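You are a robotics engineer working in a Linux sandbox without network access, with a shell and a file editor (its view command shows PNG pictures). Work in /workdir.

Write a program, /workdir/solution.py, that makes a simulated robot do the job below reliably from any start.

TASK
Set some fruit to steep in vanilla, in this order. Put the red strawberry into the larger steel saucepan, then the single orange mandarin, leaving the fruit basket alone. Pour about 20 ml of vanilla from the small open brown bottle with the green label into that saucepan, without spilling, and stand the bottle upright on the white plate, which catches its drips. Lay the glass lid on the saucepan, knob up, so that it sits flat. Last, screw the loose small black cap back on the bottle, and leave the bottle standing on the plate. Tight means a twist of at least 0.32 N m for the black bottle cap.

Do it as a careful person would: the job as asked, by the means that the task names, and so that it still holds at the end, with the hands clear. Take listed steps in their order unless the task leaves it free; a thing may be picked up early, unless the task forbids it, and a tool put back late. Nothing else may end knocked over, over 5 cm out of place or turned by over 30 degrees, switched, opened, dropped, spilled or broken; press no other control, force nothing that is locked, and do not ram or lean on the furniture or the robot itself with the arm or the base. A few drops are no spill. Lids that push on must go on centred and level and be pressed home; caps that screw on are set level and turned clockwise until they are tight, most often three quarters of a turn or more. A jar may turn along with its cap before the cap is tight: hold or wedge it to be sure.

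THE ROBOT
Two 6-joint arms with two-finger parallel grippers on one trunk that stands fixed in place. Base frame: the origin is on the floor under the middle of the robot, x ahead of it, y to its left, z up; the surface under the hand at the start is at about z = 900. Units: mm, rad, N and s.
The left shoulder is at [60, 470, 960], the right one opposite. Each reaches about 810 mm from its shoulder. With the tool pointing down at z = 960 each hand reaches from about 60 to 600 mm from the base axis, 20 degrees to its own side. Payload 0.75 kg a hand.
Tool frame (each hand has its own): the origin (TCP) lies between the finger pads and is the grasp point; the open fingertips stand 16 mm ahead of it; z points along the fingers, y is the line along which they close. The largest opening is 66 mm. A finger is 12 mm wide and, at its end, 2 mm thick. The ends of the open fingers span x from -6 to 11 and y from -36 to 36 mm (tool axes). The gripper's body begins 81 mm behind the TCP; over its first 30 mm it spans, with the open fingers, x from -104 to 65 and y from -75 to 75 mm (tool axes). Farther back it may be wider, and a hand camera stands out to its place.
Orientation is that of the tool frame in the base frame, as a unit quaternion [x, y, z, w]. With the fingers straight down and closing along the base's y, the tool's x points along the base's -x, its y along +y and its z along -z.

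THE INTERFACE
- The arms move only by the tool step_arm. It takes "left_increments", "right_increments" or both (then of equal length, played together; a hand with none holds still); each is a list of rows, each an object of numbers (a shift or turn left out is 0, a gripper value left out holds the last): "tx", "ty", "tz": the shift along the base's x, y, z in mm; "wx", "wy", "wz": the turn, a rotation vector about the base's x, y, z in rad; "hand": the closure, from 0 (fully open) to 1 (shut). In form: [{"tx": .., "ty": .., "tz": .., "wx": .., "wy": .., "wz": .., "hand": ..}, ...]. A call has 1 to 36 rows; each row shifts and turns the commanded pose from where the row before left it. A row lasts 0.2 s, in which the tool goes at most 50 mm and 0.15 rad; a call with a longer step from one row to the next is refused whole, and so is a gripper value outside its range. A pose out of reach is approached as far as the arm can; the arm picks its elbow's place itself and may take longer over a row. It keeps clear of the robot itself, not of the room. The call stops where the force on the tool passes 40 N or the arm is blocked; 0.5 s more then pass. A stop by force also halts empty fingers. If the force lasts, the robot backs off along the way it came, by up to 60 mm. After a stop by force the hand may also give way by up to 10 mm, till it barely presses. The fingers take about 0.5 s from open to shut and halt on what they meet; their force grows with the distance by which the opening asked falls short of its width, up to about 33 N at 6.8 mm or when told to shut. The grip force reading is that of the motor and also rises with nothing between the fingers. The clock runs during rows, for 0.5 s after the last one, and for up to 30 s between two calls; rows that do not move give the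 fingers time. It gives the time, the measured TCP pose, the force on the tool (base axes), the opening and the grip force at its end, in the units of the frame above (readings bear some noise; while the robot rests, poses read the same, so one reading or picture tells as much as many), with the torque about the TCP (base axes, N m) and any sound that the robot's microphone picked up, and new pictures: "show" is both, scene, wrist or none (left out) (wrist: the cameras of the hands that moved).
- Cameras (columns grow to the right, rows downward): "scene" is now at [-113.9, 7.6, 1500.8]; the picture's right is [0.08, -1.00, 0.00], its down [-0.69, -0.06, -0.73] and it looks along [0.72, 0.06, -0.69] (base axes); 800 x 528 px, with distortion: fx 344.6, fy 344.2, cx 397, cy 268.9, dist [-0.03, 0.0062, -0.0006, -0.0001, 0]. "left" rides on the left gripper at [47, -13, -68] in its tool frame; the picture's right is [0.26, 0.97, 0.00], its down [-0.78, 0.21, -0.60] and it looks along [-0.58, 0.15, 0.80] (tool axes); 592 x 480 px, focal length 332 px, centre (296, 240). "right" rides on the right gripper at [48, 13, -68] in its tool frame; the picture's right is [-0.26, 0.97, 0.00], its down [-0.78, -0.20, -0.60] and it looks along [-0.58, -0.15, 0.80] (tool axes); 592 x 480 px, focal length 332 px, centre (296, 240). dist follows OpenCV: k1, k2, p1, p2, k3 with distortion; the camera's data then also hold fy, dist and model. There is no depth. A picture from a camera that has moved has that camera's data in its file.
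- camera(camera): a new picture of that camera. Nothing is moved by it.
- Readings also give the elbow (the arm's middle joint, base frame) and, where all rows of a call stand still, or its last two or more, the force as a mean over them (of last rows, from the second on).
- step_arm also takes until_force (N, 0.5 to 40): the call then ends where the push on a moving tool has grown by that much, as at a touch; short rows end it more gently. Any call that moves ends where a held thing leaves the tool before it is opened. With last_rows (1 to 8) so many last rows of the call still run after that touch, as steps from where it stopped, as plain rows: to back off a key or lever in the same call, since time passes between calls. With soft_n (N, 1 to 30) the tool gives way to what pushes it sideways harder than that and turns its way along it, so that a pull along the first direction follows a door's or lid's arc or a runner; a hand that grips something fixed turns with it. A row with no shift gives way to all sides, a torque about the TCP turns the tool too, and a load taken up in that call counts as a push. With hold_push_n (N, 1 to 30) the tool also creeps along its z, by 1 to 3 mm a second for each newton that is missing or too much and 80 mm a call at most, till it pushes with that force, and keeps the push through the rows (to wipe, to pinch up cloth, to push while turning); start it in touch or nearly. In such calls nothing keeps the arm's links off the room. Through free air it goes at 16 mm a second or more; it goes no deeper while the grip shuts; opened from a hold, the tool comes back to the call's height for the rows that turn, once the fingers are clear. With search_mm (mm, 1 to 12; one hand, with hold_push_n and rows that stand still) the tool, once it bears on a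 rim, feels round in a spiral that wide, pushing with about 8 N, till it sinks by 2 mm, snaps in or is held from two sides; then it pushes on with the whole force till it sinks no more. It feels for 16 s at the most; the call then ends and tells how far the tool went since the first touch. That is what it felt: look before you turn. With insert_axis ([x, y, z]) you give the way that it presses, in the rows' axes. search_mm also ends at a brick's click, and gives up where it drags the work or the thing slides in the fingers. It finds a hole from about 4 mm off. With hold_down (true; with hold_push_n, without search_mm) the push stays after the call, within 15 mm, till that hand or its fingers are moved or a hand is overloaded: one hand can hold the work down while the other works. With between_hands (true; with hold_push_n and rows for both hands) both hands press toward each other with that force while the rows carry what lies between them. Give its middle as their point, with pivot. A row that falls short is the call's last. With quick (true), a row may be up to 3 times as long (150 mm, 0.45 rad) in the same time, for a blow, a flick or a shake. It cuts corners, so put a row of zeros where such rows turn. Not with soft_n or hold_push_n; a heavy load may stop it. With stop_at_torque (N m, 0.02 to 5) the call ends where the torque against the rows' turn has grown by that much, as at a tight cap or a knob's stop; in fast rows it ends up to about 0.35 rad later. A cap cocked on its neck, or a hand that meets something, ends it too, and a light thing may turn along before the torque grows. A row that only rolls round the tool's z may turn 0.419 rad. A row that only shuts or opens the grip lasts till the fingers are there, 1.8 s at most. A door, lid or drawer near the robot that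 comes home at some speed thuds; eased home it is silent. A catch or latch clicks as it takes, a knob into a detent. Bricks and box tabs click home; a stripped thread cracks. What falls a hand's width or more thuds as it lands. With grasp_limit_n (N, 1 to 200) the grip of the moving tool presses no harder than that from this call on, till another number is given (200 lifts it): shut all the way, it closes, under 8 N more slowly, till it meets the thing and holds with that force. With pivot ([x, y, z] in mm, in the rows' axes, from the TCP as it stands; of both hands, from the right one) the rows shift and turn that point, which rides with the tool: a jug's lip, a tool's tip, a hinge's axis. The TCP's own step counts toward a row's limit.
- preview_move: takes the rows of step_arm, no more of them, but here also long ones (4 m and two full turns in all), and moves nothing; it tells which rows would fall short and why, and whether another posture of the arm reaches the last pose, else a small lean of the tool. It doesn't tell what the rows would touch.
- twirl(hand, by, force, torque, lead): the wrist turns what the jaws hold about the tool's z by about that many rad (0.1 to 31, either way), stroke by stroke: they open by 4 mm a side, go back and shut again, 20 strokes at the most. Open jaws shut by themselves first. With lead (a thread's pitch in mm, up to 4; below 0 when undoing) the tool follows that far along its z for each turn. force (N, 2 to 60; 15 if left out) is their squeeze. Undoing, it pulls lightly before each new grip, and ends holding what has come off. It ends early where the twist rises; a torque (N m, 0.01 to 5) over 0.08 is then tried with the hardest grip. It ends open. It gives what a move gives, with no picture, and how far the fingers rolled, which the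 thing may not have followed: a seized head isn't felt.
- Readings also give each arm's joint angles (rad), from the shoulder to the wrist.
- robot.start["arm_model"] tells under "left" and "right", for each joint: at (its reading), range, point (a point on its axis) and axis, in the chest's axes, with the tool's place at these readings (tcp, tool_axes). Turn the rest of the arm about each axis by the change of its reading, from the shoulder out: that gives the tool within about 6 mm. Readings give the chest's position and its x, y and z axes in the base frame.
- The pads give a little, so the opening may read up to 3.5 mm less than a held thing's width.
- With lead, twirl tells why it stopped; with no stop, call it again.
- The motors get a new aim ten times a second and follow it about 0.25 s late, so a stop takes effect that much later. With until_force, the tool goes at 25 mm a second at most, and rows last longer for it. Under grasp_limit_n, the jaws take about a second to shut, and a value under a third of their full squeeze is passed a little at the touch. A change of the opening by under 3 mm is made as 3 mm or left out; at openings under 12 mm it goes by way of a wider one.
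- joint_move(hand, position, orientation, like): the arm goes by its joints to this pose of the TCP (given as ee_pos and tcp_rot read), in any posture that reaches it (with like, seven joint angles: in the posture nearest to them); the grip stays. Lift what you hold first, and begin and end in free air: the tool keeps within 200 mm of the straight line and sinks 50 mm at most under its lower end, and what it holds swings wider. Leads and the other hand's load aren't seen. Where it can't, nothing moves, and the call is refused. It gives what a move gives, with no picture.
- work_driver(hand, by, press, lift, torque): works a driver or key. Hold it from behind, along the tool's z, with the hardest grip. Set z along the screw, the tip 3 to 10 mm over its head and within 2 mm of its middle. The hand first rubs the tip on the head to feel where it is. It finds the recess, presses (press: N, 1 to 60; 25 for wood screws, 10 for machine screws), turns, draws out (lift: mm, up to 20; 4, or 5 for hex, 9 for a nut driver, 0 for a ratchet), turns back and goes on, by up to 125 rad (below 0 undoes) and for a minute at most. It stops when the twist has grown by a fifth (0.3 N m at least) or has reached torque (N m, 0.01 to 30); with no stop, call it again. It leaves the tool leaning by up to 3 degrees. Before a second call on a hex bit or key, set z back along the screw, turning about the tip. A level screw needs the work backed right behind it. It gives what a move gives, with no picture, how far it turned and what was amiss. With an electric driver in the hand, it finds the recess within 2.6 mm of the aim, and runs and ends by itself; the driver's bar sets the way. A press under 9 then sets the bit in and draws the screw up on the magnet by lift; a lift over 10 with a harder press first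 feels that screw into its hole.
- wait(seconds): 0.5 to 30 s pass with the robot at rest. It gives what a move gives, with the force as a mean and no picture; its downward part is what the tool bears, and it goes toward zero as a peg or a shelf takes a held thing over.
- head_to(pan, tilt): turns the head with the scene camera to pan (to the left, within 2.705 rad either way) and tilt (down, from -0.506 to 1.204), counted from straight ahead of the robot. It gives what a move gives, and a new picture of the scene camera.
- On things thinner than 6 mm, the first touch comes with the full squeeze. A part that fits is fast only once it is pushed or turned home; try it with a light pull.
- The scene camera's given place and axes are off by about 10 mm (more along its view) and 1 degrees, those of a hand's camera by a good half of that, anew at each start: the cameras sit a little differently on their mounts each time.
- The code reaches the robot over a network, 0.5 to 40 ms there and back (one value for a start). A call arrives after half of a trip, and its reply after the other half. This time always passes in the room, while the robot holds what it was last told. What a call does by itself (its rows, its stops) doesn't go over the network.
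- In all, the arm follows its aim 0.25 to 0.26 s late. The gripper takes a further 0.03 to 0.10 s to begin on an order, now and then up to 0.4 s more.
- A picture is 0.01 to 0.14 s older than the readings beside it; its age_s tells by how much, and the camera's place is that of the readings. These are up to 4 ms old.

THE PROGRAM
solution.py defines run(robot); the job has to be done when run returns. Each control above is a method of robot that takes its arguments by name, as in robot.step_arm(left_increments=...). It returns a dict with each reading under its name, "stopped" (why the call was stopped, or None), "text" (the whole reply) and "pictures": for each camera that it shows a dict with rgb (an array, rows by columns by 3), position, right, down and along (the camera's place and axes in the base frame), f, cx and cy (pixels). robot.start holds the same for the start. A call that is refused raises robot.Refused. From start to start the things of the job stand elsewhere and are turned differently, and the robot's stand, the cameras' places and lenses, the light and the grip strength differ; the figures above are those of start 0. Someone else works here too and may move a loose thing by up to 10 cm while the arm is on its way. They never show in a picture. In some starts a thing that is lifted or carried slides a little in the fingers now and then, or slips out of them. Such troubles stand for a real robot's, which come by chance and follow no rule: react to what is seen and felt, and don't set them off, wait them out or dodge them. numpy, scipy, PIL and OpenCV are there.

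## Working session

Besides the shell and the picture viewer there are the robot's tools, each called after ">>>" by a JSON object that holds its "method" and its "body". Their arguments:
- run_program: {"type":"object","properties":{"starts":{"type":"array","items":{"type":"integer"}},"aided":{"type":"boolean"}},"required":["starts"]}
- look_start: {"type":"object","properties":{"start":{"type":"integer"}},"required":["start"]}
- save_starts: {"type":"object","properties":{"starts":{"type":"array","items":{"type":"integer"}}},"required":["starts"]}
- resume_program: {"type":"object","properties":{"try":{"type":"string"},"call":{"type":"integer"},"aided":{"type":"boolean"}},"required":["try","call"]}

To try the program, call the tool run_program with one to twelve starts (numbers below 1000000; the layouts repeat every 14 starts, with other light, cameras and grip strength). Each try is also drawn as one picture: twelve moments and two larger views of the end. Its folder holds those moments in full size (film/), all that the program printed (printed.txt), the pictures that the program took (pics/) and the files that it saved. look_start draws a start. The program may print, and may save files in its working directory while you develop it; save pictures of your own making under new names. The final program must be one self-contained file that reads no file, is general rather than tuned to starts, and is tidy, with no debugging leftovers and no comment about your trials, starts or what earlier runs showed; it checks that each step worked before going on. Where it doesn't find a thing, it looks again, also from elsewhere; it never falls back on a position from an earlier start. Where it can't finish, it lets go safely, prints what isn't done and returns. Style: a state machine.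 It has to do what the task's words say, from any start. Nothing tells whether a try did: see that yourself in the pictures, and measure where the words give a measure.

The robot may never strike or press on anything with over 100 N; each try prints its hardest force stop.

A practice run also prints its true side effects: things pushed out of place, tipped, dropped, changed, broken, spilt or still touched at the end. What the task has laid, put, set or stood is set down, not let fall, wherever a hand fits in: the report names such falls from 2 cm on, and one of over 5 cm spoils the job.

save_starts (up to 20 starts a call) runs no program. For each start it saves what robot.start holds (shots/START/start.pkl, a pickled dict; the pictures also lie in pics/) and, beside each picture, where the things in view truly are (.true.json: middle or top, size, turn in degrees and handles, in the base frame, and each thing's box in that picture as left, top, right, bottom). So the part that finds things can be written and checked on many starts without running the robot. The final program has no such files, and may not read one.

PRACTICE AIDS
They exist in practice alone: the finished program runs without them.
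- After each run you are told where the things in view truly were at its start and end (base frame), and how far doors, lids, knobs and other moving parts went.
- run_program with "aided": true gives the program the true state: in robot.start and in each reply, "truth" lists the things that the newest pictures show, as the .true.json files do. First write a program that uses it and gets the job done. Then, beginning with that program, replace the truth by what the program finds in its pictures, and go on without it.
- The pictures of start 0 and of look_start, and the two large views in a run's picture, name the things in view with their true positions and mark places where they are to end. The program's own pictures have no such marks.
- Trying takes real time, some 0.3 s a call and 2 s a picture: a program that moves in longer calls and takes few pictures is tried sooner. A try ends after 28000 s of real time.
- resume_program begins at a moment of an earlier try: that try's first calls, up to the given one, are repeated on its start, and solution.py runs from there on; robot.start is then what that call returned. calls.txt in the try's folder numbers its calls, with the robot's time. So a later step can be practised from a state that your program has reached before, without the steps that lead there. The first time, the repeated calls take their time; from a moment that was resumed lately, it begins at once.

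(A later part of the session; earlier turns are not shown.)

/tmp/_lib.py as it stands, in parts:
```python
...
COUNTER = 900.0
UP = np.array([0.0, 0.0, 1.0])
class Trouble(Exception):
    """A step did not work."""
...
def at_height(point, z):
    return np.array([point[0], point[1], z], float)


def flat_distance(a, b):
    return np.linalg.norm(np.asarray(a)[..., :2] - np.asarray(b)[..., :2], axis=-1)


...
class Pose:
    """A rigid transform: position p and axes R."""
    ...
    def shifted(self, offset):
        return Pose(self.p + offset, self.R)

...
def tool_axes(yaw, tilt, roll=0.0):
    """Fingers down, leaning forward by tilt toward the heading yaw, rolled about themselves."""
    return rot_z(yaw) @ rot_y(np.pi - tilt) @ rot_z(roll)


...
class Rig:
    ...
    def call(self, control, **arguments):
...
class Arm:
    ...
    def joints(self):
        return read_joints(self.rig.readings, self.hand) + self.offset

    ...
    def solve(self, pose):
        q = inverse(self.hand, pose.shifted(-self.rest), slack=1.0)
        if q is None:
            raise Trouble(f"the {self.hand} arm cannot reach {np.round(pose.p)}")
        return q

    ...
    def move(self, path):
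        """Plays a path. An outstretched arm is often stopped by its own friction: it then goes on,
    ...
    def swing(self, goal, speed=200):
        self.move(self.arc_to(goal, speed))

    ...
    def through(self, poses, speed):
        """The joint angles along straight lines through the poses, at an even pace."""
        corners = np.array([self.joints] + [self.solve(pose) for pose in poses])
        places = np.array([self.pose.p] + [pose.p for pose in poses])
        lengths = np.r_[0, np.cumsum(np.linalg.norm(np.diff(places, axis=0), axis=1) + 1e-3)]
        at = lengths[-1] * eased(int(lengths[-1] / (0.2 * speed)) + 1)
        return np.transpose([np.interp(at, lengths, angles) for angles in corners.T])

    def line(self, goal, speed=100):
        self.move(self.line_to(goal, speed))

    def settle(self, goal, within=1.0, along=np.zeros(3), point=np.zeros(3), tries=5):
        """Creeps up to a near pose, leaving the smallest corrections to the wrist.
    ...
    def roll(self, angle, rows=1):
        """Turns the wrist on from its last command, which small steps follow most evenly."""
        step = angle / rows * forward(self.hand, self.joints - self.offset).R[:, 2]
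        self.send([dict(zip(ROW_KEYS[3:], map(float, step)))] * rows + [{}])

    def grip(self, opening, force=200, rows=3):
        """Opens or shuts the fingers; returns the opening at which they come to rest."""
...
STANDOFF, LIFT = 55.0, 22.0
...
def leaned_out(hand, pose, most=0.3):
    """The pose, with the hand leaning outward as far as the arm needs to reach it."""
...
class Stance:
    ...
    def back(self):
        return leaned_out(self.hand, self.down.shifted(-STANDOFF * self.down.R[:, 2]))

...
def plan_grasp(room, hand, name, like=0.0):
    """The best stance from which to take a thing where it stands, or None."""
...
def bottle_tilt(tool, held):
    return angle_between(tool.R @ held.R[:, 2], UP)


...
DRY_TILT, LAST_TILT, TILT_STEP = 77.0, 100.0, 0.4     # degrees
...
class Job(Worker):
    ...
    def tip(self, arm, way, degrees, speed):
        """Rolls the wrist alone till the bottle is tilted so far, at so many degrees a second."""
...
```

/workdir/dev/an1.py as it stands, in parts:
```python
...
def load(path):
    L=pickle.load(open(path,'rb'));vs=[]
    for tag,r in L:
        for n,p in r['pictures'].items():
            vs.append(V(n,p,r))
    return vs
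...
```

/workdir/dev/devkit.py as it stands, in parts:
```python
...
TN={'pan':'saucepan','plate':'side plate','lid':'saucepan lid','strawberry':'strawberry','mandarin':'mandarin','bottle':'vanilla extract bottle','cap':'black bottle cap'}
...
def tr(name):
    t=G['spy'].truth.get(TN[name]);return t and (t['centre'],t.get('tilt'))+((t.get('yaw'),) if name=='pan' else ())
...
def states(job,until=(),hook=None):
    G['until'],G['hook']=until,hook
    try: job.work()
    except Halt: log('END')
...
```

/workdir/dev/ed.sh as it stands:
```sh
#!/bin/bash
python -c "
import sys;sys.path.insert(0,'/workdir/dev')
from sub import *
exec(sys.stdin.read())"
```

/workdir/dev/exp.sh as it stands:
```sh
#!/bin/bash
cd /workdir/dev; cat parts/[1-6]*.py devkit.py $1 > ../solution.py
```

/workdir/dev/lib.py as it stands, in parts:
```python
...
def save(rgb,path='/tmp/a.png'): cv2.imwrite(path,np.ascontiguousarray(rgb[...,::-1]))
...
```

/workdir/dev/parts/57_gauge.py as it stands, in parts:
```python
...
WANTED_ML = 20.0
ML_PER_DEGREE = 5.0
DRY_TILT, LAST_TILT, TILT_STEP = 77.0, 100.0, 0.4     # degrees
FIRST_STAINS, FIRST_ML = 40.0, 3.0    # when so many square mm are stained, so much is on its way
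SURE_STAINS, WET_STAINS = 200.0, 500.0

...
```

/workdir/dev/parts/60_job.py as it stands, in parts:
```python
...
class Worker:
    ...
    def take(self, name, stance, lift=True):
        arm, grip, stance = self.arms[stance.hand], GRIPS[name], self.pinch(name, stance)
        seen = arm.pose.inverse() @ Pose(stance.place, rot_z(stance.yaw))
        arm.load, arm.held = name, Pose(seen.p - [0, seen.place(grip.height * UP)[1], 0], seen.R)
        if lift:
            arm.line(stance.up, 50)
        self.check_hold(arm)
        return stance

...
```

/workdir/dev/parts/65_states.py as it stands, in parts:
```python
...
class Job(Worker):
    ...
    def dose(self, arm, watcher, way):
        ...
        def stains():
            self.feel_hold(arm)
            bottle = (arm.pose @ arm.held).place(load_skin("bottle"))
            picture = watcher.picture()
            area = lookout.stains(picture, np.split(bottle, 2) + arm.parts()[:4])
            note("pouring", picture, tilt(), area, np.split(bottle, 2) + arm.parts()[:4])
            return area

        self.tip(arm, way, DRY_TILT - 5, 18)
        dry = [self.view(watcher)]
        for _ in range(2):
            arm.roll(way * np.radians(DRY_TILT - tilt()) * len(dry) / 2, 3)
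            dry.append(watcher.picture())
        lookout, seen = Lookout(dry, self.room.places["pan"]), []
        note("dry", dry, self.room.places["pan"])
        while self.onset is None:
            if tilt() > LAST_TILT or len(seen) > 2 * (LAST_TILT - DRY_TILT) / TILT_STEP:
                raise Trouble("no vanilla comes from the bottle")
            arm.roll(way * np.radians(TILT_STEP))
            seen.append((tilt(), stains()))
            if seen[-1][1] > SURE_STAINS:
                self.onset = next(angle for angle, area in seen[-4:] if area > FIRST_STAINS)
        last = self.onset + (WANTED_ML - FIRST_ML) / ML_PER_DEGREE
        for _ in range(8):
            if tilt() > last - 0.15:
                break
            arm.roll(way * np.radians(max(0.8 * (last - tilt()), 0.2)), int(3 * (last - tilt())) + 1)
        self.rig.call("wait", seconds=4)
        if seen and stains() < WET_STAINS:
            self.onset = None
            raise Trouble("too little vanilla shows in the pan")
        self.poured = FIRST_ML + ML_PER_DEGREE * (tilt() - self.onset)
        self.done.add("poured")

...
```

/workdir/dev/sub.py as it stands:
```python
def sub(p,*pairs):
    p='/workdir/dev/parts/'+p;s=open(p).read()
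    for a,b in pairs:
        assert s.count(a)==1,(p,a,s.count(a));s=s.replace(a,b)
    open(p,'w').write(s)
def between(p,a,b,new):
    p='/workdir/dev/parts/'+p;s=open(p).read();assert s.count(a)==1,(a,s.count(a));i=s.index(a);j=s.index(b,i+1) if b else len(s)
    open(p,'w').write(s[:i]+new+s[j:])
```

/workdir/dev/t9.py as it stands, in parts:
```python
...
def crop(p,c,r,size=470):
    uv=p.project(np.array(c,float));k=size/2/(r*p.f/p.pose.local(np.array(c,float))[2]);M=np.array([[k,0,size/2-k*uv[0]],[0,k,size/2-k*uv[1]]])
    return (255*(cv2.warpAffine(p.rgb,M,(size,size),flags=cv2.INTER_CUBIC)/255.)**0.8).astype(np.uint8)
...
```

View /tmp/a.png

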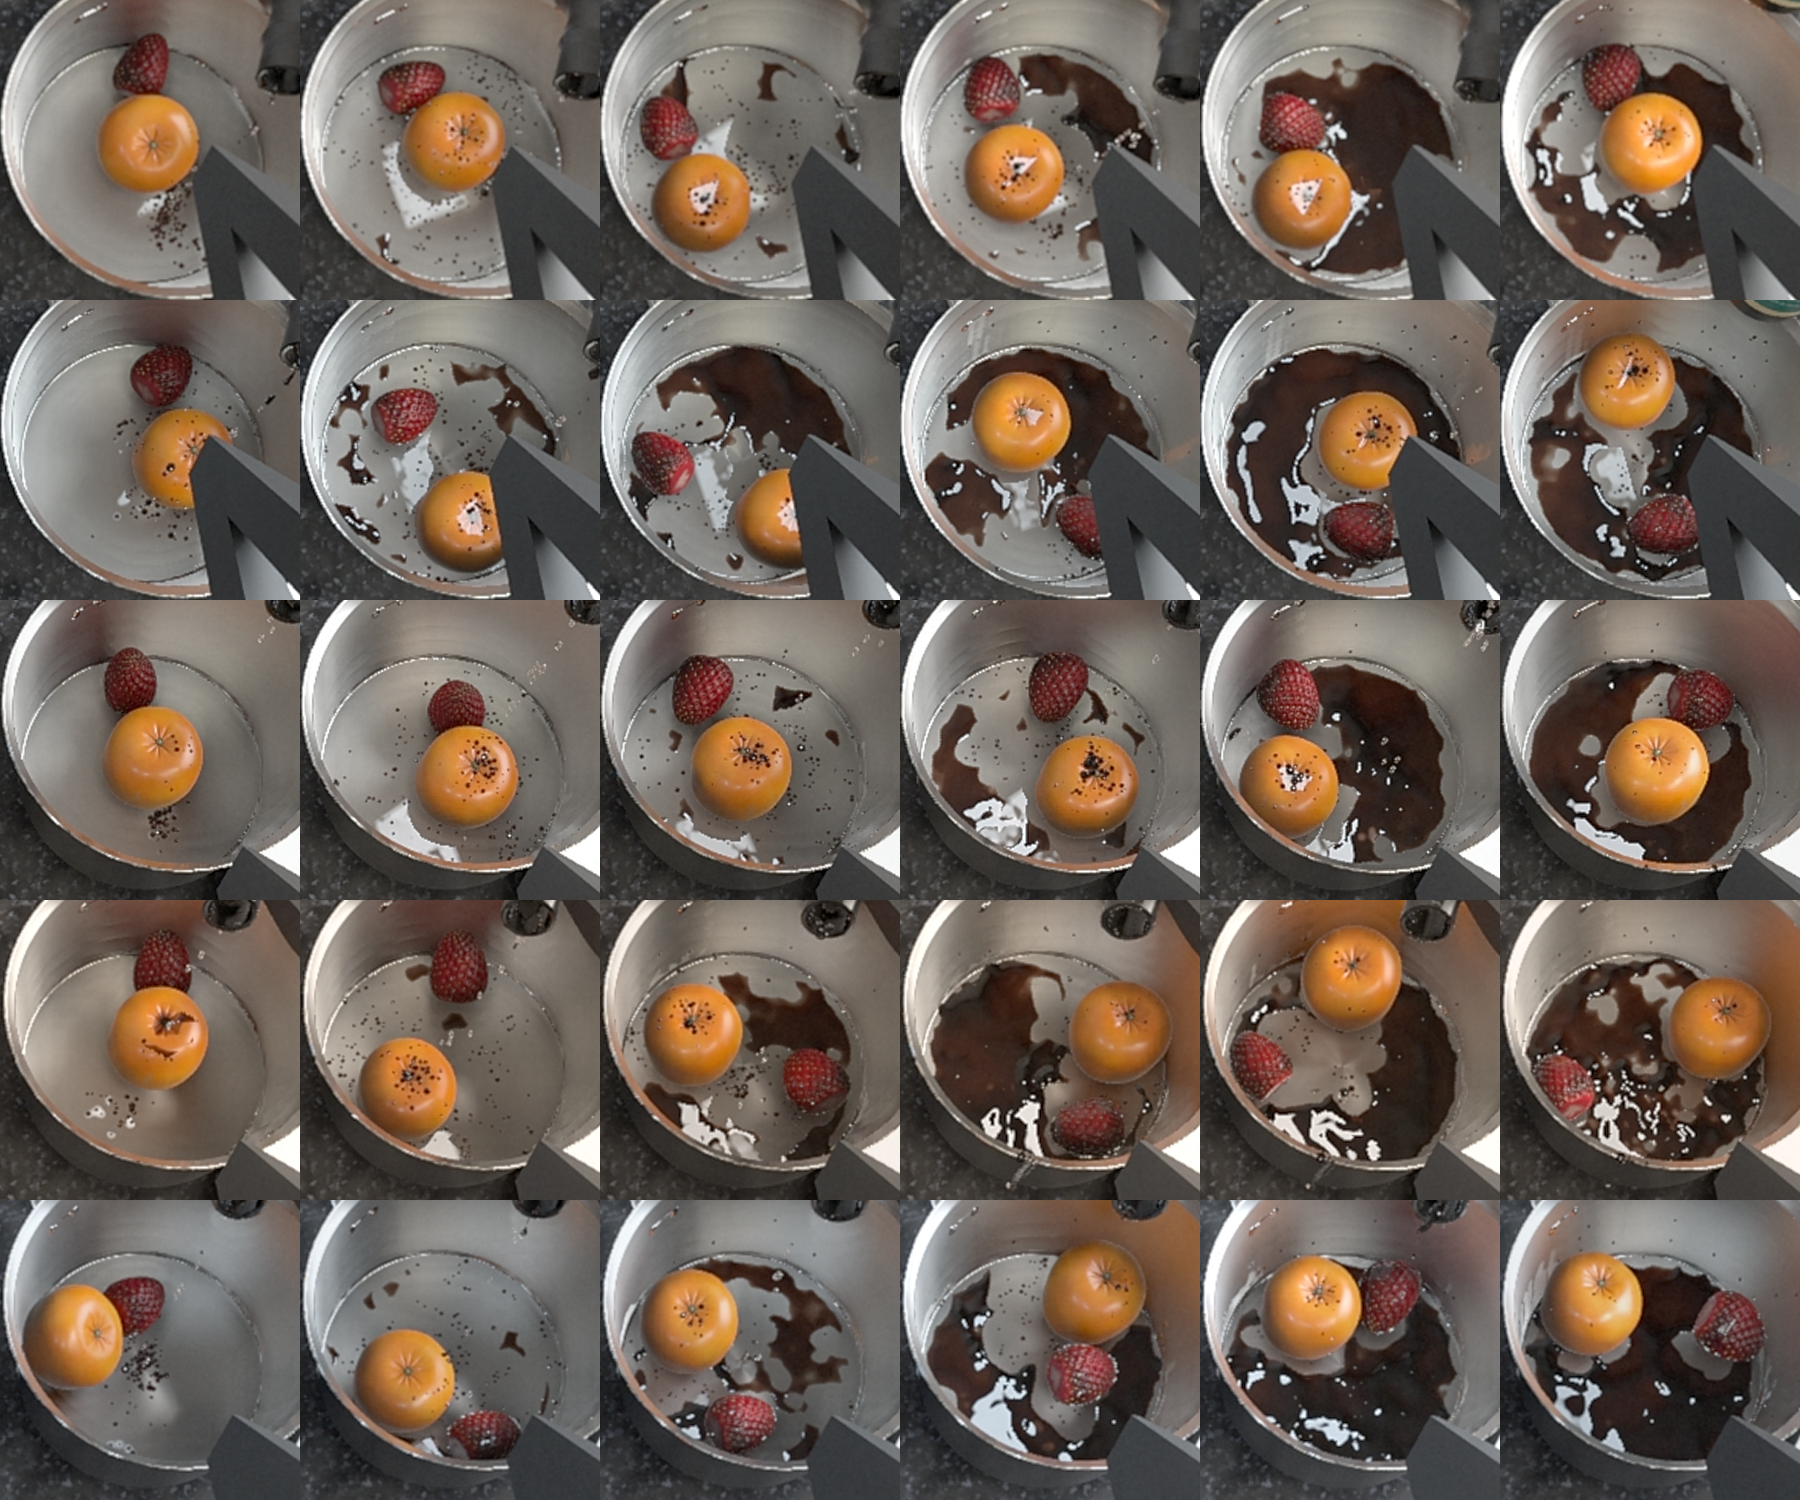

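```bash
cd /workdir/dev; cat e19.py; python - <<'E'
from PIL import Image
import glob
ims=[Image.open(sorted(glob.glob('/workdir/runs/038_start%d/film/*.png'%s))[-1]).crop((300,100,640,340)).resize((510,360)) for s in (10,12,3,31,8)]
c=Image.new('RGB',(510*3,720))
for k,i in enumerate(ims): c.paste(i,(510*(k%3),360*(k//3)))
c.save('/tmp/a.png')
E
```

```text
def body(job,spy):
    room=job.room
    b=at_height(spy.truth[TN['bottle']]['centre'],COUNTER)
    room.places={'bottle':b,'plate':np.array([0,2000.,900])}
    st=plan_grasp(room,'right','bottle');arm=job.arms['right']
    arm.swing(leaned_out('right',st.back.shifted(110*UP)),300);arm.line(st.back,150);arm.settle(st.back,2);arm.line(st.down,100);arm.grip(0)
    arm.load,arm.held='bottle',st.held
    arm.line(leaned_out('right',st.down.shifted(130*UP)),150)
    way=-np.sign(arm.joints[5])
    arm.move(arm.joints+np.outer(np.linspace(0,2.5*way,9)[1:],ROLL));job.rig.call('wait',seconds=7)
    print('V0 tilt %.0f w %.0f'%(np.degrees(bottle_tilt(arm.pose,arm.held)),arm.opening))
```

View /tmp/a.png

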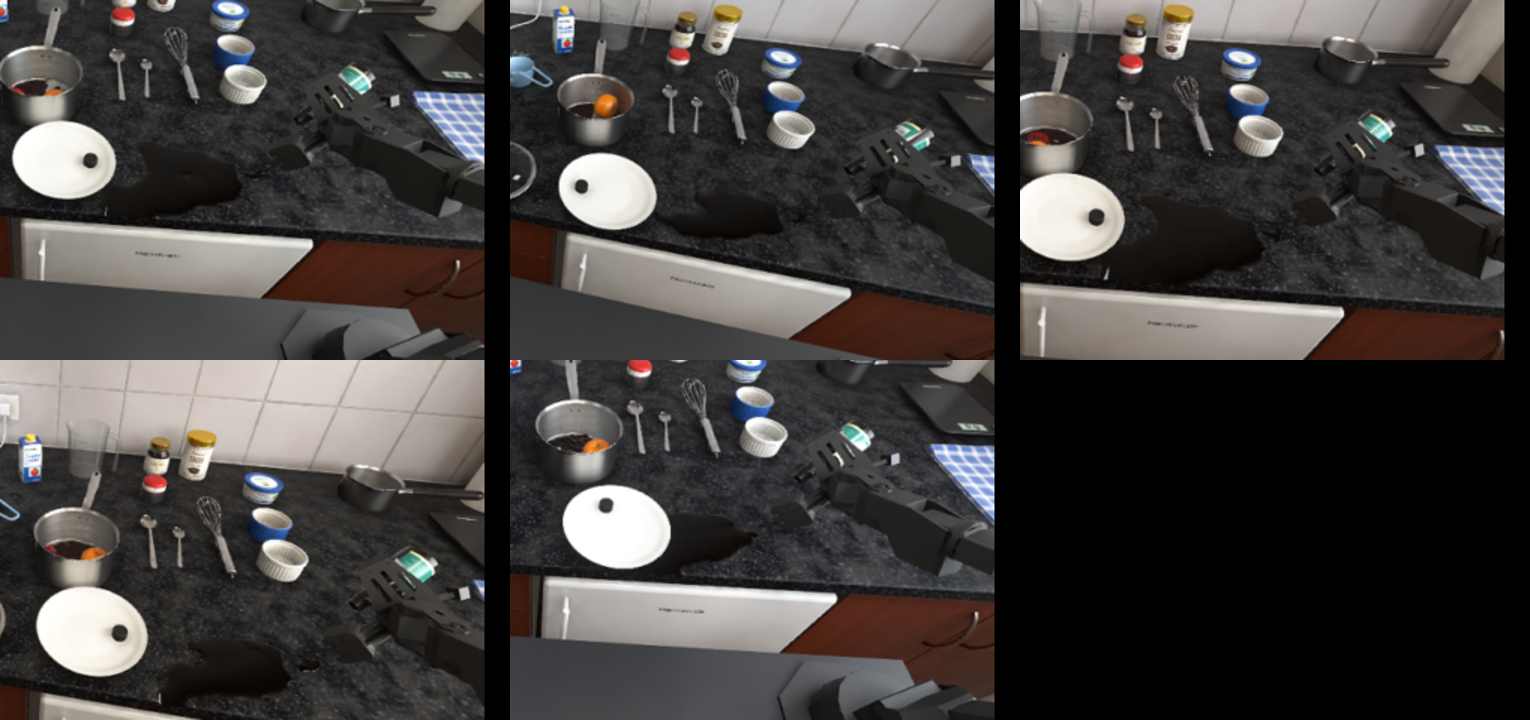

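```bash
cd /workdir/dev; ./ed.sh <<'E'
sub('parts/60_job.py',("""        if lift:
            arm.line(stance.up, 50)
""","""        if lift:
            arm.move(arm.through([leaned_out(arm.hand, stance.down.shifted(share * LIFT * UP), 0.6)
                                  for share in (1, 1.75, 2.5)], 40))
"""))
E
cat > e25.py <<'E'
ONSET={(3,0):82.1,(10,0):83.8,(8,0):84.9,(12,0):86.8,(7,0):86.3,(9,0):84.4,(0,0):83.5}
def body(job,spy):
    room=job.room
    b=at_height(spy.truth[TN['bottle']]['centre'],COUNTER)
    onset=ON[min(ON,key=lambda k:flat_distance(k,b))]
    room.places={'bottle':b,'plate':np.array([0,2000.,900])}
    st=plan_grasp(room,'right','bottle');arm=job.arms['right']
    arm.swing(leaned_out('right',st.back.shifted(110*UP)),300);arm.line(st.back,150);arm.settle(st.back,2);arm.line(st.down,100);arm.settle(st.down,2);arm.grip(0)
    arm.load,arm.held='bottle',st.held
    arm.line(leaned_out('right',st.down.shifted(70*UP)),50)
    side=np.sign(arm.joints[3]);best=None
    for s in (-1,1):
        goal=Pose([480,-500,1030],tool_axes(0.4*s-0.07,np.radians(70)))
        if np.sign(arm.solve(goal)[3])==side: best=goal
    arm.swing(best,130)
    way=-np.sign(arm.joints[5])
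    def tilt(): return np.degrees(bottle_tilt(arm.pose,arm.held))
    job.tip(arm,way,70,25);off=[]
    while tilt()+(np.mean(off) if off else 0)<onset+0.3:
        arm.roll(way*np.radians(TILT_STEP))
        if tilt()>73: spy.camera(camera='scene');off.append(tr('bottle')[1]-tilt())
    o=np.mean(off[-14:]);last=onset-o+MORE
    for _ in range(8):
        if tilt()>last-0.15: break
        arm.roll(way*np.radians(max(0.8*(last-tilt()),0.2)),int(3*(last-tilt()))+1)
    job.rig.call('wait',seconds=WAIT);spy.camera(camera='scene')
    print('onset %.1f final %.2f (%.2f) truth'%(onset,tilt()+o,tilt()+o-onset),tr('bottle'))
    job.tip(arm,way,55,60);job.rig.call('wait',seconds=1.5)
MORE,WAIT=3.4,4
E
python - <<'E'
import json,glob,re
V={3:79,10:72,8:67,12:59,7:61,9:69,0:73,17:77}
out={}
for s,v in V.items():
    t=json.load(open(glob.glob('/workdir/shots/%d/pics/*scene.true.json'%s)[0]))
    t=t if isinstance(t,list) else t.get('things',t)
    b=[x for x in t if 'vanilla' in x['name']][0]
    out[tuple((b.get('centre') or b.get('middle'))[:2])]=round(84.6+(68-v)/4.3,1)
print(out)
open('e25.py','a').write('ON=%r\n'%out)
E
sed -i '/^ONSET=/d' e25.py; ./exp.sh e25.py
```

```text
{(500.0, -159.0): 82.5, (529.0, -199.0): 83.7, (541.0, -335.0): 84.8, (480.0, -210.0): 86.7, (470.0, -316.0): 86.2, (545.0, -209.0): 84.4, (431.0, -210.0): 83.4}Traceback (most recent call last):
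  File "<string>", line 4, in <module>
    exec(sys.stdin.read())
    ~~~~^^^^^^^^^^^^^^^^^^
  File "<string>", line 1, in <module>
    
    ...<4 lines>...
    
  File "/workdir/dev/sub.py", line 2, in sub
    p='/workdir/dev/parts/'+p;s=open(p).read()
                                ~~~~^^^
FileNotFoundError: [Errno 2] No such file or directory: '/workdir/dev/parts/parts/60_job.py'
```

```bash
cd /workdir/dev; ./ed.sh <<'E'
sub('60_job.py',("""        if lift:
            arm.line(stance.up, 50)
""","""        if lift:
            arm.move(arm.through([leaned_out(arm.hand, stance.down.shifted(share * LIFT * UP), 0.6)
                                  for share in (1, 1.75, 2.5)], 40))
"""))
E
./exp.sh e25.py
```

```text
(no output)
```

>>> {"method": "run_program", "body": {"starts": [10,8,12,7], "aided": true}}

```text
start 10: the program ran to its end; ended at 62 s after 69 calls; force stops 0; side effects: vanilla bottle tipped; spilled 17 ml or g; vanilla bottle is still touched; something was spilt; picture: runs/041_start10/film.png
truly, at the start (base frame, mm): strawberry middle [452.0, -222.0, 922.0], turned 25.0 degrees; saucepan middle [693.0, 30.0, 949.0], turned 0.0 degrees; mandarin middle [560.0, 188.0, 923.0], turned 16.0 degrees; vanilla extract bottle middle [529.0, -199.0, 962.0], turned 172.0 degrees; side plate middle [395.0, -10.0, 910.0], turned -90.0 degrees; saucepan lid middle [365.0, 228.0, 929.0], turned 87.0 degrees; silicone spatula middle [430.0, 500.0, 906.0], turned -90.0 degrees; black bottle cap middle [395.0, -62.0, 914.0], turned -90.0 degrees
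truly, at the end (base frame, mm): strawberry middle [452.0, -222.0, 922.0], turned 25.0 degrees; saucepan middle [693.0, 30.0, 949.0], turned 0.0 degrees; mandarin middle [560.0, 188.0, 923.0], turned 16.0 degrees; vanilla extract bottle middle [498.0, -496.0, 1046.0], turned -161.0 degrees; side plate middle [395.0, -10.0, 910.0], turned -90.0 degrees; saucepan lid middle [365.0, 228.0, 929.0], turned 87.0 degrees; ramekin middle [650.0, -410.0, 923.0], turned -90.0 degrees; silicone spatula middle [430.0, 500.0, 906.0], turned -90.0 degrees; whisk middle [730.0, -290.0, 927.0], turned 3.0 degrees; ramekin middle [780.0, -420.0, 923.0], turned -90.0 degrees; teaspoon middle [680.0, -200.0, 907.0], turned -4.0 degrees; spoon middle [690.0, -135.0, 909.0], turned 2.0 degrees
truly, parts that move: dial turns from 0 (shut) to 355 (open) degrees: 0 at the start, 0 to 0 on the way, 0 at the end
onset 83.7 final 87.03 (3.33) truth ([499.0, -496.0, 1048.0], 87)
sim 62 s, real 273 s

start 8: the program ran to its end; ended at 78 s after 100 calls; force stops 0; side effects: vanilla bottle tipped; spilled 13 ml or g; vanilla bottle is still touched; something was spilt; picture: runs/041_start8/film.png
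truly, at the start (base frame, mm): strawberry middle [424.0, -285.0, 922.0], turned -128.0 degrees; saucepan middle [693.0, -20.0, 949.0], turned 0.0 degrees; mandarin middle [569.0, 125.0, 923.0], turned 4.0 degrees; vanilla extract bottle middle [541.0, -335.0, 962.0], turned 170.0 degrees; side plate middle [373.0, -114.0, 910.0], turned 18.0 degrees; saucepan lid middle [390.0, 205.0, 929.0], turned 176.0 degrees; silicone spatula middle [430.0, 450.0, 906.0], turned -90.0 degrees; black bottle cap middle [422.0, -98.0, 914.0], turned 18.0 degrees
truly, at the end (base frame, mm): strawberry middle [424.0, -285.0, 922.0], turned -128.0 degrees; saucepan middle [693.0, -20.0, 949.0], turned 0.0 degrees; mandarin middle [569.0, 125.0, 923.0], turned 4.0 degrees; vanilla extract bottle middle [480.0, -497.0, 1044.0], turned -147.0 degrees; side plate middle [373.0, -114.0, 910.0], turned 18.0 degrees; saucepan lid middle [390.0, 205.0, 929.0], turned 176.0 degrees; ramekin middle [650.0, -460.0, 923.0], turned -90.0 degrees; whisk middle [730.0, -340.0, 927.0], turned 3.0 degrees; silicone spatula middle [430.0, 450.0, 906.0], turned -90.0 degrees; ramekin middle [780.0, -470.0, 923.0], turned -90.0 degrees; teaspoon middle [680.0, -250.0, 907.0], turned -4.0 degrees; spoon middle [690.0, -185.0, 909.0], turned 2.0 degrees; black bottle cap middle [422.0, -98.0, 914.0], turned 18.0 degrees
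truly, parts that move: dial turns from 0 (shut) to 355 (open) degrees: 0 at the start, 0 to 0 on the way, 0 at the end
onset 84.8 final 88.06 (3.26) truth ([479.0, -495.0, 1041.0], 88)
sim 78 s, real 306 s

start 12: the program ran to its end; ended at 80 s after 105 calls; force stops 0; side effects: vanilla bottle tipped; spilled 18 ml or g; vanilla bottle is still touched; something was spilt; picture: runs/041_start12/film.png
truly, at the start (base frame, mm): strawberry middle [412.0, -211.0, 922.0], turned -156.0 degrees; saucepan middle [693.0, 30.0, 949.0], turned 0.0 degrees; mandarin middle [551.0, 203.0, 923.0], turned 80.0 degrees; vanilla extract bottle middle [480.0, -210.0, 962.0], turned 73.0 degrees; side plate middle [371.0, -1.0, 910.0], turned 94.0 degrees; saucepan lid middle [376.0, 243.0, 929.0], turned -5.0 degrees; silicone spatula middle [430.0, 500.0, 906.0], turned -90.0 degrees; black bottle cap middle [367.0, 51.0, 914.0], turned 94.0 degrees
truly, at the end (base frame, mm): strawberry middle [412.0, -211.0, 922.0], turned -156.0 degrees; saucepan middle [693.0, 30.0, 949.0], turned 0.0 degrees; mandarin middle [551.0, 203.0, 923.0], turned 80.0 degrees; vanilla extract bottle middle [478.0, -506.0, 1046.0], turned 128.0 degrees; side plate middle [371.0, -1.0, 910.0], turned 94.0 degrees; saucepan lid middle [376.0, 243.0, 929.0], turned -5.0 degrees; ramekin middle [650.0, -410.0, 923.0], turned -90.0 degrees; silicone spatula middle [430.0, 500.0, 906.0], turned -90.0 degrees; whisk middle [730.0, -290.0, 927.0], turned 3.0 degrees; ramekin middle [780.0, -420.0, 923.0], turned -90.0 degrees; teaspoon middle [680.0, -200.0, 907.0], turned -4.0 degrees; tea towel middle [520.0, -928.0, 903.0], its own corners [[345.0, -826.0, 901.0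], [347.0, -831.0, 903.0], [354.0, -829.0, 904.0], [359.0, -829.0, 906.0]], 26% lying open
truly, parts that move: dial turns from 0 (shut) to 355 (open) degrees: 0 at the start, 0 to 0 on the way, 0 at the end
onset 86.7 final 90.10 (3.40) truth ([479.0, -505.0, 1047.0], 90)
sim 80 s, real 314 s

start 7: the program ran to its end; ended at 85 s after 117 calls; force stops 0; side effects: vanilla bottle tipped; spilled 16 ml or g; vanilla bottle is still touched; something was spilt; picture: runs/041_start7/film.png
truly, at the start (base frame, mm): strawberry middle [329.0, -232.0, 922.0], turned 114.0 degrees; saucepan middle [698.0, 15.0, 949.0], turned -1.0 degrees; mandarin middle [556.0, 245.0, 923.0], turned 94.0 degrees; vanilla extract bottle middle [470.0, -316.0, 962.0], turned 145.0 degrees; side plate middle [377.0, -18.0, 910.0], turned 177.0 degrees; saucepan lid middle [400.0, 228.0, 929.0], turned -5.0 degrees; black bottle cap middle [325.0, -15.0, 914.0], turned 177.0 degrees; silicone spatula middle [430.0, 500.0, 906.0], turned -90.0 degrees
truly, at the end (base frame, mm): strawberry middle [329.0, -232.0, 922.0], turned 114.0 degrees; saucepan middle [698.0, 15.0, 949.0], turned -1.0 degrees; mandarin middle [556.0, 245.0, 923.0], turned 94.0 degrees; vanilla extract bottle middle [475.0, -493.0, 1043.0], turned -166.0 degrees; side plate middle [377.0, -18.0, 910.0], turned 177.0 degrees; saucepan lid middle [400.0, 228.0, 929.0], turned -5.0 degrees; ramekin middle [650.0, -410.0, 923.0], turned -90.0 degrees; silicone spatula middle [430.0, 500.0, 906.0], turned -90.0 degrees; whisk middle [730.0, -290.0, 927.0], turned 3.0 degrees; ramekin middle [780.0, -420.0, 923.0], turned -90.0 degrees; teaspoon middle [680.0, -200.0, 907.0], turned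 -4.0 degrees; tea towel middle [520.0, -928.0, 903.0], its own corners [[345.0, -826.0, 901.0], [347.0, -831.0, 903.0], [354.0, -829.0, 904.0], [359.0, -829.0, 906.0]], 26% lying open
onset 86.2 final 89.68 (3.48) truth ([474.0, -491.0, 1038.0], 90)
sim 85 s, real 343 s
```

```bash
cd /workdir/dev; for s in 7 8 9 0; do echo == $s; grep "pouring" ../runs/036_start$s/log.txt | tail -7| awk '{gsub(/\]/,"",$2); printf "%s:%s/%s/%s ", $2,$5,$7,$NF}' | tr -d ')' | fold -w 220; echo; done; python - <<'E'
from PIL import Image
import glob
fs=[sorted(glob.glob('/workdir/runs/041_start%d/film/*.png'%s))[-1] for s in (10,8,12,7)]+[sorted(glob.glob('/workdir/runs/036_start%d/film/*.png'%s))[-1] for s in (7,8,9,0)]
ims=[Image.open(f).crop((300,100,640,340)).resize((425,300)).point(lambda v:int(255*(v/255)**0.6)) for f in fs]
c=Image.new('RGB',(425*4,600))
for k,i in enumerate(ims): c.paste(i,(425*(k%4),300*(k//4)))
c.save('/tmp/a.png')
E
```

```text
== 7
272:85.2/0/85 273:85.8/0/85 274:86.0/3/86 275:86.2/37/86 276:87.1/79/87 277:87.2/208/87 288:90.5/4992/90 
== 8
276:85.0/0/84 277:85.2/0/84 278:85.6/0/85 279:85.7/27/85 280:86.4/86/85 281:87.0/271/86 290:89.7/4957/88 
== 9
294:83.7/0/83 295:83.8/3/83 296:84.4/0/84 297:84.5/1/84 298:84.9/35/84 299:85.2/268/85 309:88.5/3646/88 
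== 0
290:83.2/27/83 292:83.9/21/83 292:83.9/73/83 294:83.9/76/84 294:84.6/91/84 296:84.8/334/84 304:87.3/3577/87 
```

View /tmp/a.png

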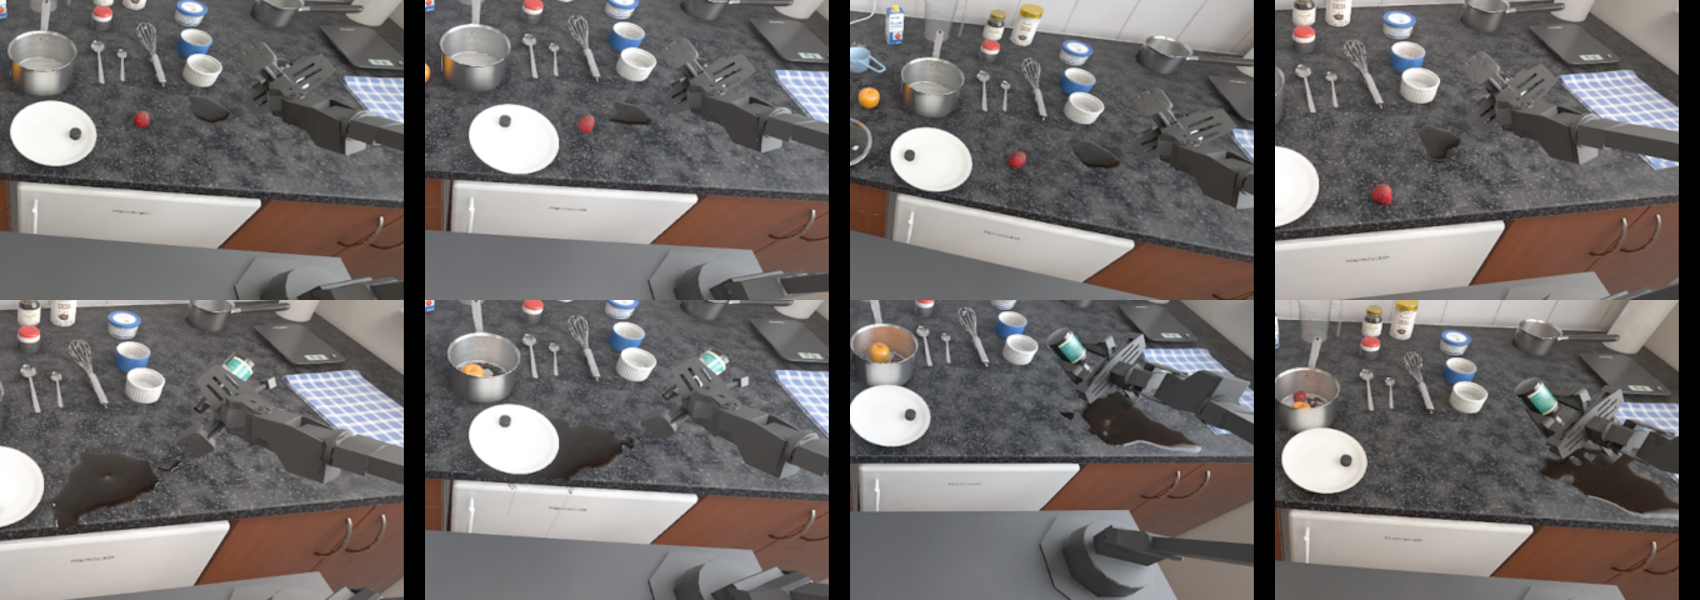

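```bash
cd /workdir/dev; ./ed.sh <<'E'
sub('57_gauge.py',("ML_PER_DEGREE = 5.0","ML_PER_DEGREE = 4.5"),
("FIRST_STAINS, FIRST_ML = 40.0, 3.0    # when so many square mm are stained, so much is on its way\nSURE_STAINS, WET_STAINS = 200.0, 500.0",
"""FIRST_STAINS, FIRST_ML = 40.0, 3.7    # when so many square mm are stained, so much is on its way
SURE_STAINS = 200.0
WET_STAINS, HALF_STAINS = 500.0, 2300.0     # less shows that next to nothing, or about half, has come"""))
sub('65_states.py',("""        last = self.onset + (WANTED_ML - FIRST_ML) / ML_PER_DEGREE
        for _ in range(8):
            if tilt() > last - 0.15:
                break
            arm.roll(way * np.radians(max(0.8 * (last - tilt()), 0.2)), int(3 * (last - tilt())) + 1)
        self.rig.call("wait", seconds=4)
        if seen and stains() < WET_STAINS:
            self.onset = None
            raise Trouble("too little vanilla shows in the pan")
""","""        run_out()
        area = stains() if seen else np.inf
        if area < WET_STAINS:
            self.onset = None
            raise Trouble("too little vanilla shows in the pan")
        if area < HALF_STAINS:
            self.onset += WANTED_ML / 2 / ML_PER_DEGREE
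            run_out()
"""),
("""            return area

        self.tip(arm, way, DRY_TILT - 5, 18)""","""            return area

        def run_out():
            last = self.onset + (WANTED_ML - FIRST_ML) / ML_PER_DEGREE
            for _ in range(8):
                if tilt() > last - 0.15:
                    break
                arm.roll(way * np.radians(max(0.8 * (last - tilt()), 0.2)), int(3 * (last - tilt())) + 1)
            self.rig.call("wait", seconds=4)

        self.tip(arm, way, DRY_TILT - 5, 18)"""))
E
cat > e26.py <<'E'
def body(job,spy):
    states(job)
E
./exp.sh e26.py
```

```text
(no output)
```

>>> {"method": "run_program", "body": {"starts": [17,24,25,26], "aided": true}}

```text
start 17: the program ran to its end; ended at 644 s after 381 calls; force stops 5, the hardest at 40 N; side effects: mandarin was let fall 2 cm into its place; picture: runs/042_start17/film.png
truly, at the start (base frame, mm): strawberry middle [320.0, -243.0, 922.0], turned -131.0 degrees; saucepan middle [693.0, 30.0, 949.0], turned 0.0 degrees; mandarin middle [566.0, 181.0, 923.0], turned 89.0 degrees; vanilla extract bottle middle [500.0, -159.0, 962.0], turned 170.0 degrees; side plate middle [395.0, -10.0, 910.0], turned -90.0 degrees; saucepan lid middle [371.0, 237.0, 929.0], turned 81.0 degrees; silicone spatula middle [430.0, 500.0, 906.0], turned -90.0 degrees; black bottle cap middle [395.0, -62.0, 914.0], turned -90.0 degrees
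truly, at the end (base frame, mm): saucepan middle [660.0, 33.0, 949.0], turned -5.0 degrees; mandarin middle [618.0, 13.0, 928.0], turned 173.0 degrees; vanilla extract bottle middle [395.0, -10.0, 968.0], turned -176.0 degrees; side plate middle [395.0, -10.0, 910.0], turned -90.0 degrees; saucepan lid middle [576.0, 40.0, 1015.0], turned 164.0 degrees; silicone spatula middle [430.0, 500.0, 906.0], turned -90.0 degrees; black bottle cap middle [411.0, -319.0, 908.0], turned 70.0 degrees; ramekin middle [650.0, -410.0, 923.0], turned -90.0 degrees; hob power key middle [644.0, 505.0, 903.0], slid to -0.0 (shut 0.0, open 2.0); hob plus key middle [644.0, 542.0, 903.0], slid to -0.0 (shut 0.0, open 2.0); hob minus key middle [644.0, 570.0, 903.0], slid to -0.0 (shut 0.0, open 2.0); back right ring key middle [644.0, 607.0, 903.0], slid to -0.0 (shut 0.0, open 2.0); top baking drawer middle [495.0, 365.0, 756.0], slid to 0.0 (shut 0.0, open 380.0); front right ring key middle [644.0, 633.0, 903.0], slid to -0.0 (shut 0.0, open 2.0); whisk middle [730.0, -290.0, 927.0], turned 3.0 degrees; back left ring key middle [644.0, 659.0, 903.0], slid to -0.0 (shut 0.0, open 2.0)
truly, parts that move: hob power key slides from 0 (shut) to 2 (open) mm: -0 at the start, -0 to -0 on the way, -0 at the end; hob plus key slides from 0 (shut) to 2 (open) mm: -0 at the start, -0 to -0 on the way, -0 at the end; hob minus key slides from 0 (shut) to 2 (open) mm: -0 at the start, -0 to -0 on the way, -0 at the end; back right ring key slides from 0 (shut) to 2 (open) mm: -0 at the start, -0 to -0 on the way, -0 at the end; top baking drawer slides from 0 (shut) to 380 (open) mm: 0 at the start, 0 to 0 on the way, 0 at the end; front right ring key slides from 0 (shut) to 2 (open) mm: -0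 at the start, -0 to -0 on the way, -0 at the end; back left ring key slides from 0 (shut) to 2 (open) mm: -0 at the start, -0 to -0 on the way, -0 at the end; dial turns from 0 (shut) to 355 (open) degrees: 0 at the start, 0 to 0 on the way, 0 at the end
[285 433] heard: thud
seat_cap: the right arm was stopped: stopped in row 15 (right hand): the held thing left the tool; the commanded pose is now the measured one
take_cap: the cap is not where it was
take_cap: the cap is not where it was
take_cap: the cap is nowhere to be seen
take_cap: the cap is not where it was
take_cap: the cap is not where it was
take_cap: the cap is not where it was
Not done: screw the cap on; leave the bottle on the plate.
sim 644 s, real 1710 s

start 24: the program ran to its end; ended at 568 s after 394 calls; force stops 1, the hardest at 40 N; side effects: mandarin was let fall 2 cm into its place; picture: runs/042_start24/film.png
truly, at the start (base frame, mm): strawberry middle [452.0, -222.0, 922.0], turned 25.0 degrees; saucepan middle [693.0, 30.0, 949.0], turned 0.0 degrees; mandarin middle [560.0, 188.0, 923.0], turned 16.0 degrees; vanilla extract bottle middle [529.0, -199.0, 962.0], turned 172.0 degrees; side plate middle [395.0, -10.0, 910.0], turned -90.0 degrees; saucepan lid middle [365.0, 228.0, 929.0], turned 87.0 degrees; silicone spatula middle [430.0, 500.0, 906.0], turned -90.0 degrees; ramekin middle [650.0, -410.0, 923.0], turned -90.0 degrees; hob power key middle [644.0, 505.0, 903.0], slid to -0.0 (shut 0.0, open 2.0); hob plus key middle [644.0, 542.0, 903.0], slid to -0.0 (shut 0.0, open 2.0); hob minus key middle [644.0, 570.0, 903.0], slid to -0.0 (shut 0.0, open 2.0)
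truly, at the end (base frame, mm): saucepan middle [655.0, 29.0, 949.0], turned -9.0 degrees; mandarin middle [583.0, 4.0, 934.0], turned 154.0 degrees; vanilla extract bottle middle [392.0, -10.0, 968.0], turned -169.0 degrees; side plate middle [395.0, -10.0, 910.0], turned -90.0 degrees; saucepan lid middle [574.0, 42.0, 1016.0], turned 0.0 degrees; silicone spatula middle [430.0, 500.0, 906.0], turned -90.0 degrees; ramekin middle [650.0, -410.0, 923.0], turned -90.0 degrees; hob power key middle [644.0, 505.0, 903.0], slid to -0.0 (shut 0.0, open 2.0); hob plus key middle [644.0, 542.0, 903.0], slid to -0.0 (shut 0.0, open 2.0); hob minus key middle [644.0, 570.0, 903.0], slid to -0.0 (shut 0.0, open 2.0); back right ring key middle [644.0, 607.0, 903.0], slid to -0.0 (shut 0.0, open 2.0); top baking drawer middle [495.0, 365.0, 756.0], slid to 0.0 (shut 0.0, open 380.0); black bottle cap middle [392.0, -10.0, 1025.0], turned -146.0 degrees; front right ring key middle [644.0, 633.0, 903.0], slid to -0.0 (shut 0.0, open 2.0); whisk middle [730.0, -290.0, 927.0], turned 3.0 degrees
truly, parts that move: hob power key slides from 0 (shut) to 2 (open) mm: -0 at the start, -0 to -0 on the way, -0 at the end; hob plus key slides from 0 (shut) to 2 (open) mm: -0 at the start, -0 to -0 on the way, -0 at the end; hob minus key slides from 0 (shut) to 2 (open) mm: -0 at the start, -0 to -0 on the way, -0 at the end; back right ring key slides from 0 (shut) to 2 (open) mm: -0 at the start, -0 to -0 on the way, -0 at the end; top baking drawer slides from 0 (shut) to 380 (open) mm: 0 at the start, 0 to 0 on the way, 0 at the end; front right ring key slides from 0 (shut) to 2 (open) mm: -0 at the start, -0 to -0 on the way, -0 at the end; dial turns from 0 (shut) to 355 (open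) degrees: 0 at the start, 0 to 0 on the way, 0 at the end; back left ring key slides from 0 (shut) to 2 (open) mm: -0 at the start, -0 to -0 on the way, -0 at the end
draw_pan: the pan is not where it was
Done, with about 20 ml poured.
sim 568 s, real 1705 s

start 25: the program ran to its end; ended at 524 s after 362 calls; force stops 0; side effects: none; picture: runs/042_start25/film.png
truly, at the start (base frame, mm): strawberry middle [315.0, -209.0, 922.0], turned 55.0 degrees; saucepan middle [692.0, 95.0, 949.0], turned 3.0 degrees; mandarin middle [568.0, 267.0, 923.0], turned 99.0 degrees; vanilla extract bottle middle [443.0, -152.0, 962.0], turned 158.0 degrees; side plate middle [374.0, 5.0, 910.0], turned -178.0 degrees; saucepan lid middle [403.0, 299.0, 929.0], turned 174.0 degrees; silicone spatula middle [430.0, 550.0, 906.0], turned -90.0 degrees; hob power key middle [644.0, 555.0, 903.0], slid to -0.0 (shut 0.0, open 2.0); ramekin middle [650.0, -360.0, 923.0], turned -90.0 degrees; hob plus key middle [644.0, 592.0, 903.0], slid to -0.0 (shut 0.0, open 2.0)
truly, at the end (base frame, mm): saucepan middle [678.0, 91.0, 949.0], turned -1.0 degrees; mandarin middle [576.0, 76.0, 928.0], turned 174.0 degrees; vanilla extract bottle middle [375.0, 2.0, 968.0], turned 175.0 degrees; side plate middle [374.0, 2.0, 910.0], turned -175.0 degrees; saucepan lid middle [595.0, 93.0, 1015.0], turned 88.0 degrees; silicone spatula middle [430.0, 550.0, 906.0], turned -90.0 degrees; ramekin middle [650.0, -360.0, 923.0], turned -90.0 degrees; top baking drawer middle [495.0, 415.0, 756.0], slid to 0.0 (shut 0.0, open 380.0); black bottle cap middle [375.0, 2.0, 1025.0], turned -77.0 degrees
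truly, parts that move: hob power key slides from 0 (shut) to 2 (open) mm: -0 at the start, -0 to -0 on the way, -0 at the end; hob plus key slides from 0 (shut) to 2 (open) mm: -0 at the start, -0 to -0 on the way, -0 at the end; top baking drawer slides from 0 (shut) to 380 (open) mm: 0 at the start, 0 to 0 on the way, 0 at the end; dial turns from 0 (shut) to 355 (open) degrees: 0 at the start, 0 to 0 on the way, 0 at the end; back right ring key slides from 0 (shut) to 2 (open) mm: -0 at the start, -0 to -0 on the way, -0 at the end; second baking drawer slides from 0 (shut) to 380 (open) mm: 0 at the start, 0 to 0 on the way, 0 at the end; hob minus key slides from 0 (shut) to 2 (open) mm: -0 at the start, -0 to -0 on the way, -0 at the end
Done, with about 20 ml poured.
sim 524 s, real 1448 s

start 26: the program ran to its end; ended at 612 s after 423 calls; force stops 1, the hardest at 40 N; side effects: none; picture: runs/042_start26/film.png
truly, at the start (base frame, mm): strawberry middle [413.0, -210.0, 922.0], turned -156.0 degrees; saucepan middle [693.0, 30.0, 949.0], turned 0.0 degrees; mandarin middle [551.0, 203.0, 923.0], turned 80.0 degrees; vanilla extract bottle middle [480.0, -210.0, 962.0], turned 73.0 degrees; side plate middle [371.0, -1.0, 910.0], turned 94.0 degrees; saucepan lid middle [376.0, 243.0, 929.0], turned -4.0 degrees; silicone spatula middle [430.0, 500.0, 906.0], turned -90.0 degrees; hob power key middle [644.0, 505.0, 903.0], slid to -0.0 (shut 0.0, open 2.0); ramekin middle [650.0, -410.0, 923.0], turned -90.0 degrees; hob plus key middle [644.0, 542.0, 903.0], slid to -0.0 (shut 0.0, open 2.0); hob minus key middle [644.0, 570.0, 903.0], slid to -0.0 (shut 0.0, open 2.0); back right ring key middle [644.0, 607.0,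 903.0], slid to -0.0 (shut 0.0, open 2.0)
truly, at the end (base frame, mm): saucepan middle [656.0, 44.0, 949.0], turned -4.0 degrees; mandarin middle [613.0, 44.0, 928.0], turned 1.0 degrees; vanilla extract bottle middle [370.0, 0.0, 968.0], turned 80.0 degrees; side plate middle [371.0, -1.0, 910.0], turned 94.0 degrees; saucepan lid middle [573.0, 49.0, 1015.0], turned -87.0 degrees; silicone spatula middle [430.0, 500.0, 906.0], turned -90.0 degrees; ramekin middle [650.0, -410.0, 923.0], turned -90.0 degrees; hob power key middle [644.0, 505.0, 903.0], slid to -0.0 (shut 0.0, open 2.0); hob plus key middle [644.0, 542.0, 903.0], slid to -0.0 (shut 0.0, open 2.0); hob minus key middle [644.0, 570.0, 903.0], slid to -0.0 (shut 0.0, open 2.0); back right ring key middle [644.0, 607.0, 903.0], slid to -0.0 (shut 0.0, open 2.0); whisk middle [730.0, -290.0, 927.0], turned 3.0 degrees; top baking drawer middle [495.0, 365.0, 756.0], slid to 0.0 (shut 0.0, open 380.0); front right ring key middle [644.0, 633.0, 903.0], slid to -0.0 (shut 0.0, open 2.0); black bottle cap middle [370.0, 0.0, 1025.0], turned -102.0 degrees
truly, parts that move: hob power key slides from 0 (shut) to 2 (open) mm: -0 at the start, -0 to -0 on the way, -0 at the end; hob plus key slides from 0 (shut) to 2 (open) mm: -0 at the start, -0 to -0 on the way, -0 at the end; hob minus key slides from 0 (shut) to 2 (open) mm: -0 at the start, -0 to -0 on the way, -0 at the end; back right ring key slides from 0 (shut) to 2 (open) mm: -0 at the start, -0 to -0 on the way, -0 at the end; top baking drawer slides from 0 (shut) to 380 (open) mm: 0 at the start, 0 to 0 on the way, 0 at the end; front right ring key slides from 0 (shut) to 2 (open) mm: -0 at the start, -0 to -0 on the way, -0 at the end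; back left ring key slides from 0 (shut) to 2 (open) mm: -0 at the start, -0 to -0 on the way, -0 at the end; dial turns from 0 (shut) to 355 (open) degrees: 0 at the start, 0 to 0 on the way, 0 at the end
[99 162] heard: thud
lower_fruit: the left arm was stopped: stopped in row 9 (left hand): the held thing left the tool; the commanded pose is now the measured one
Done, with about 21 ml poured.
sim 612 s, real 2346 s
```

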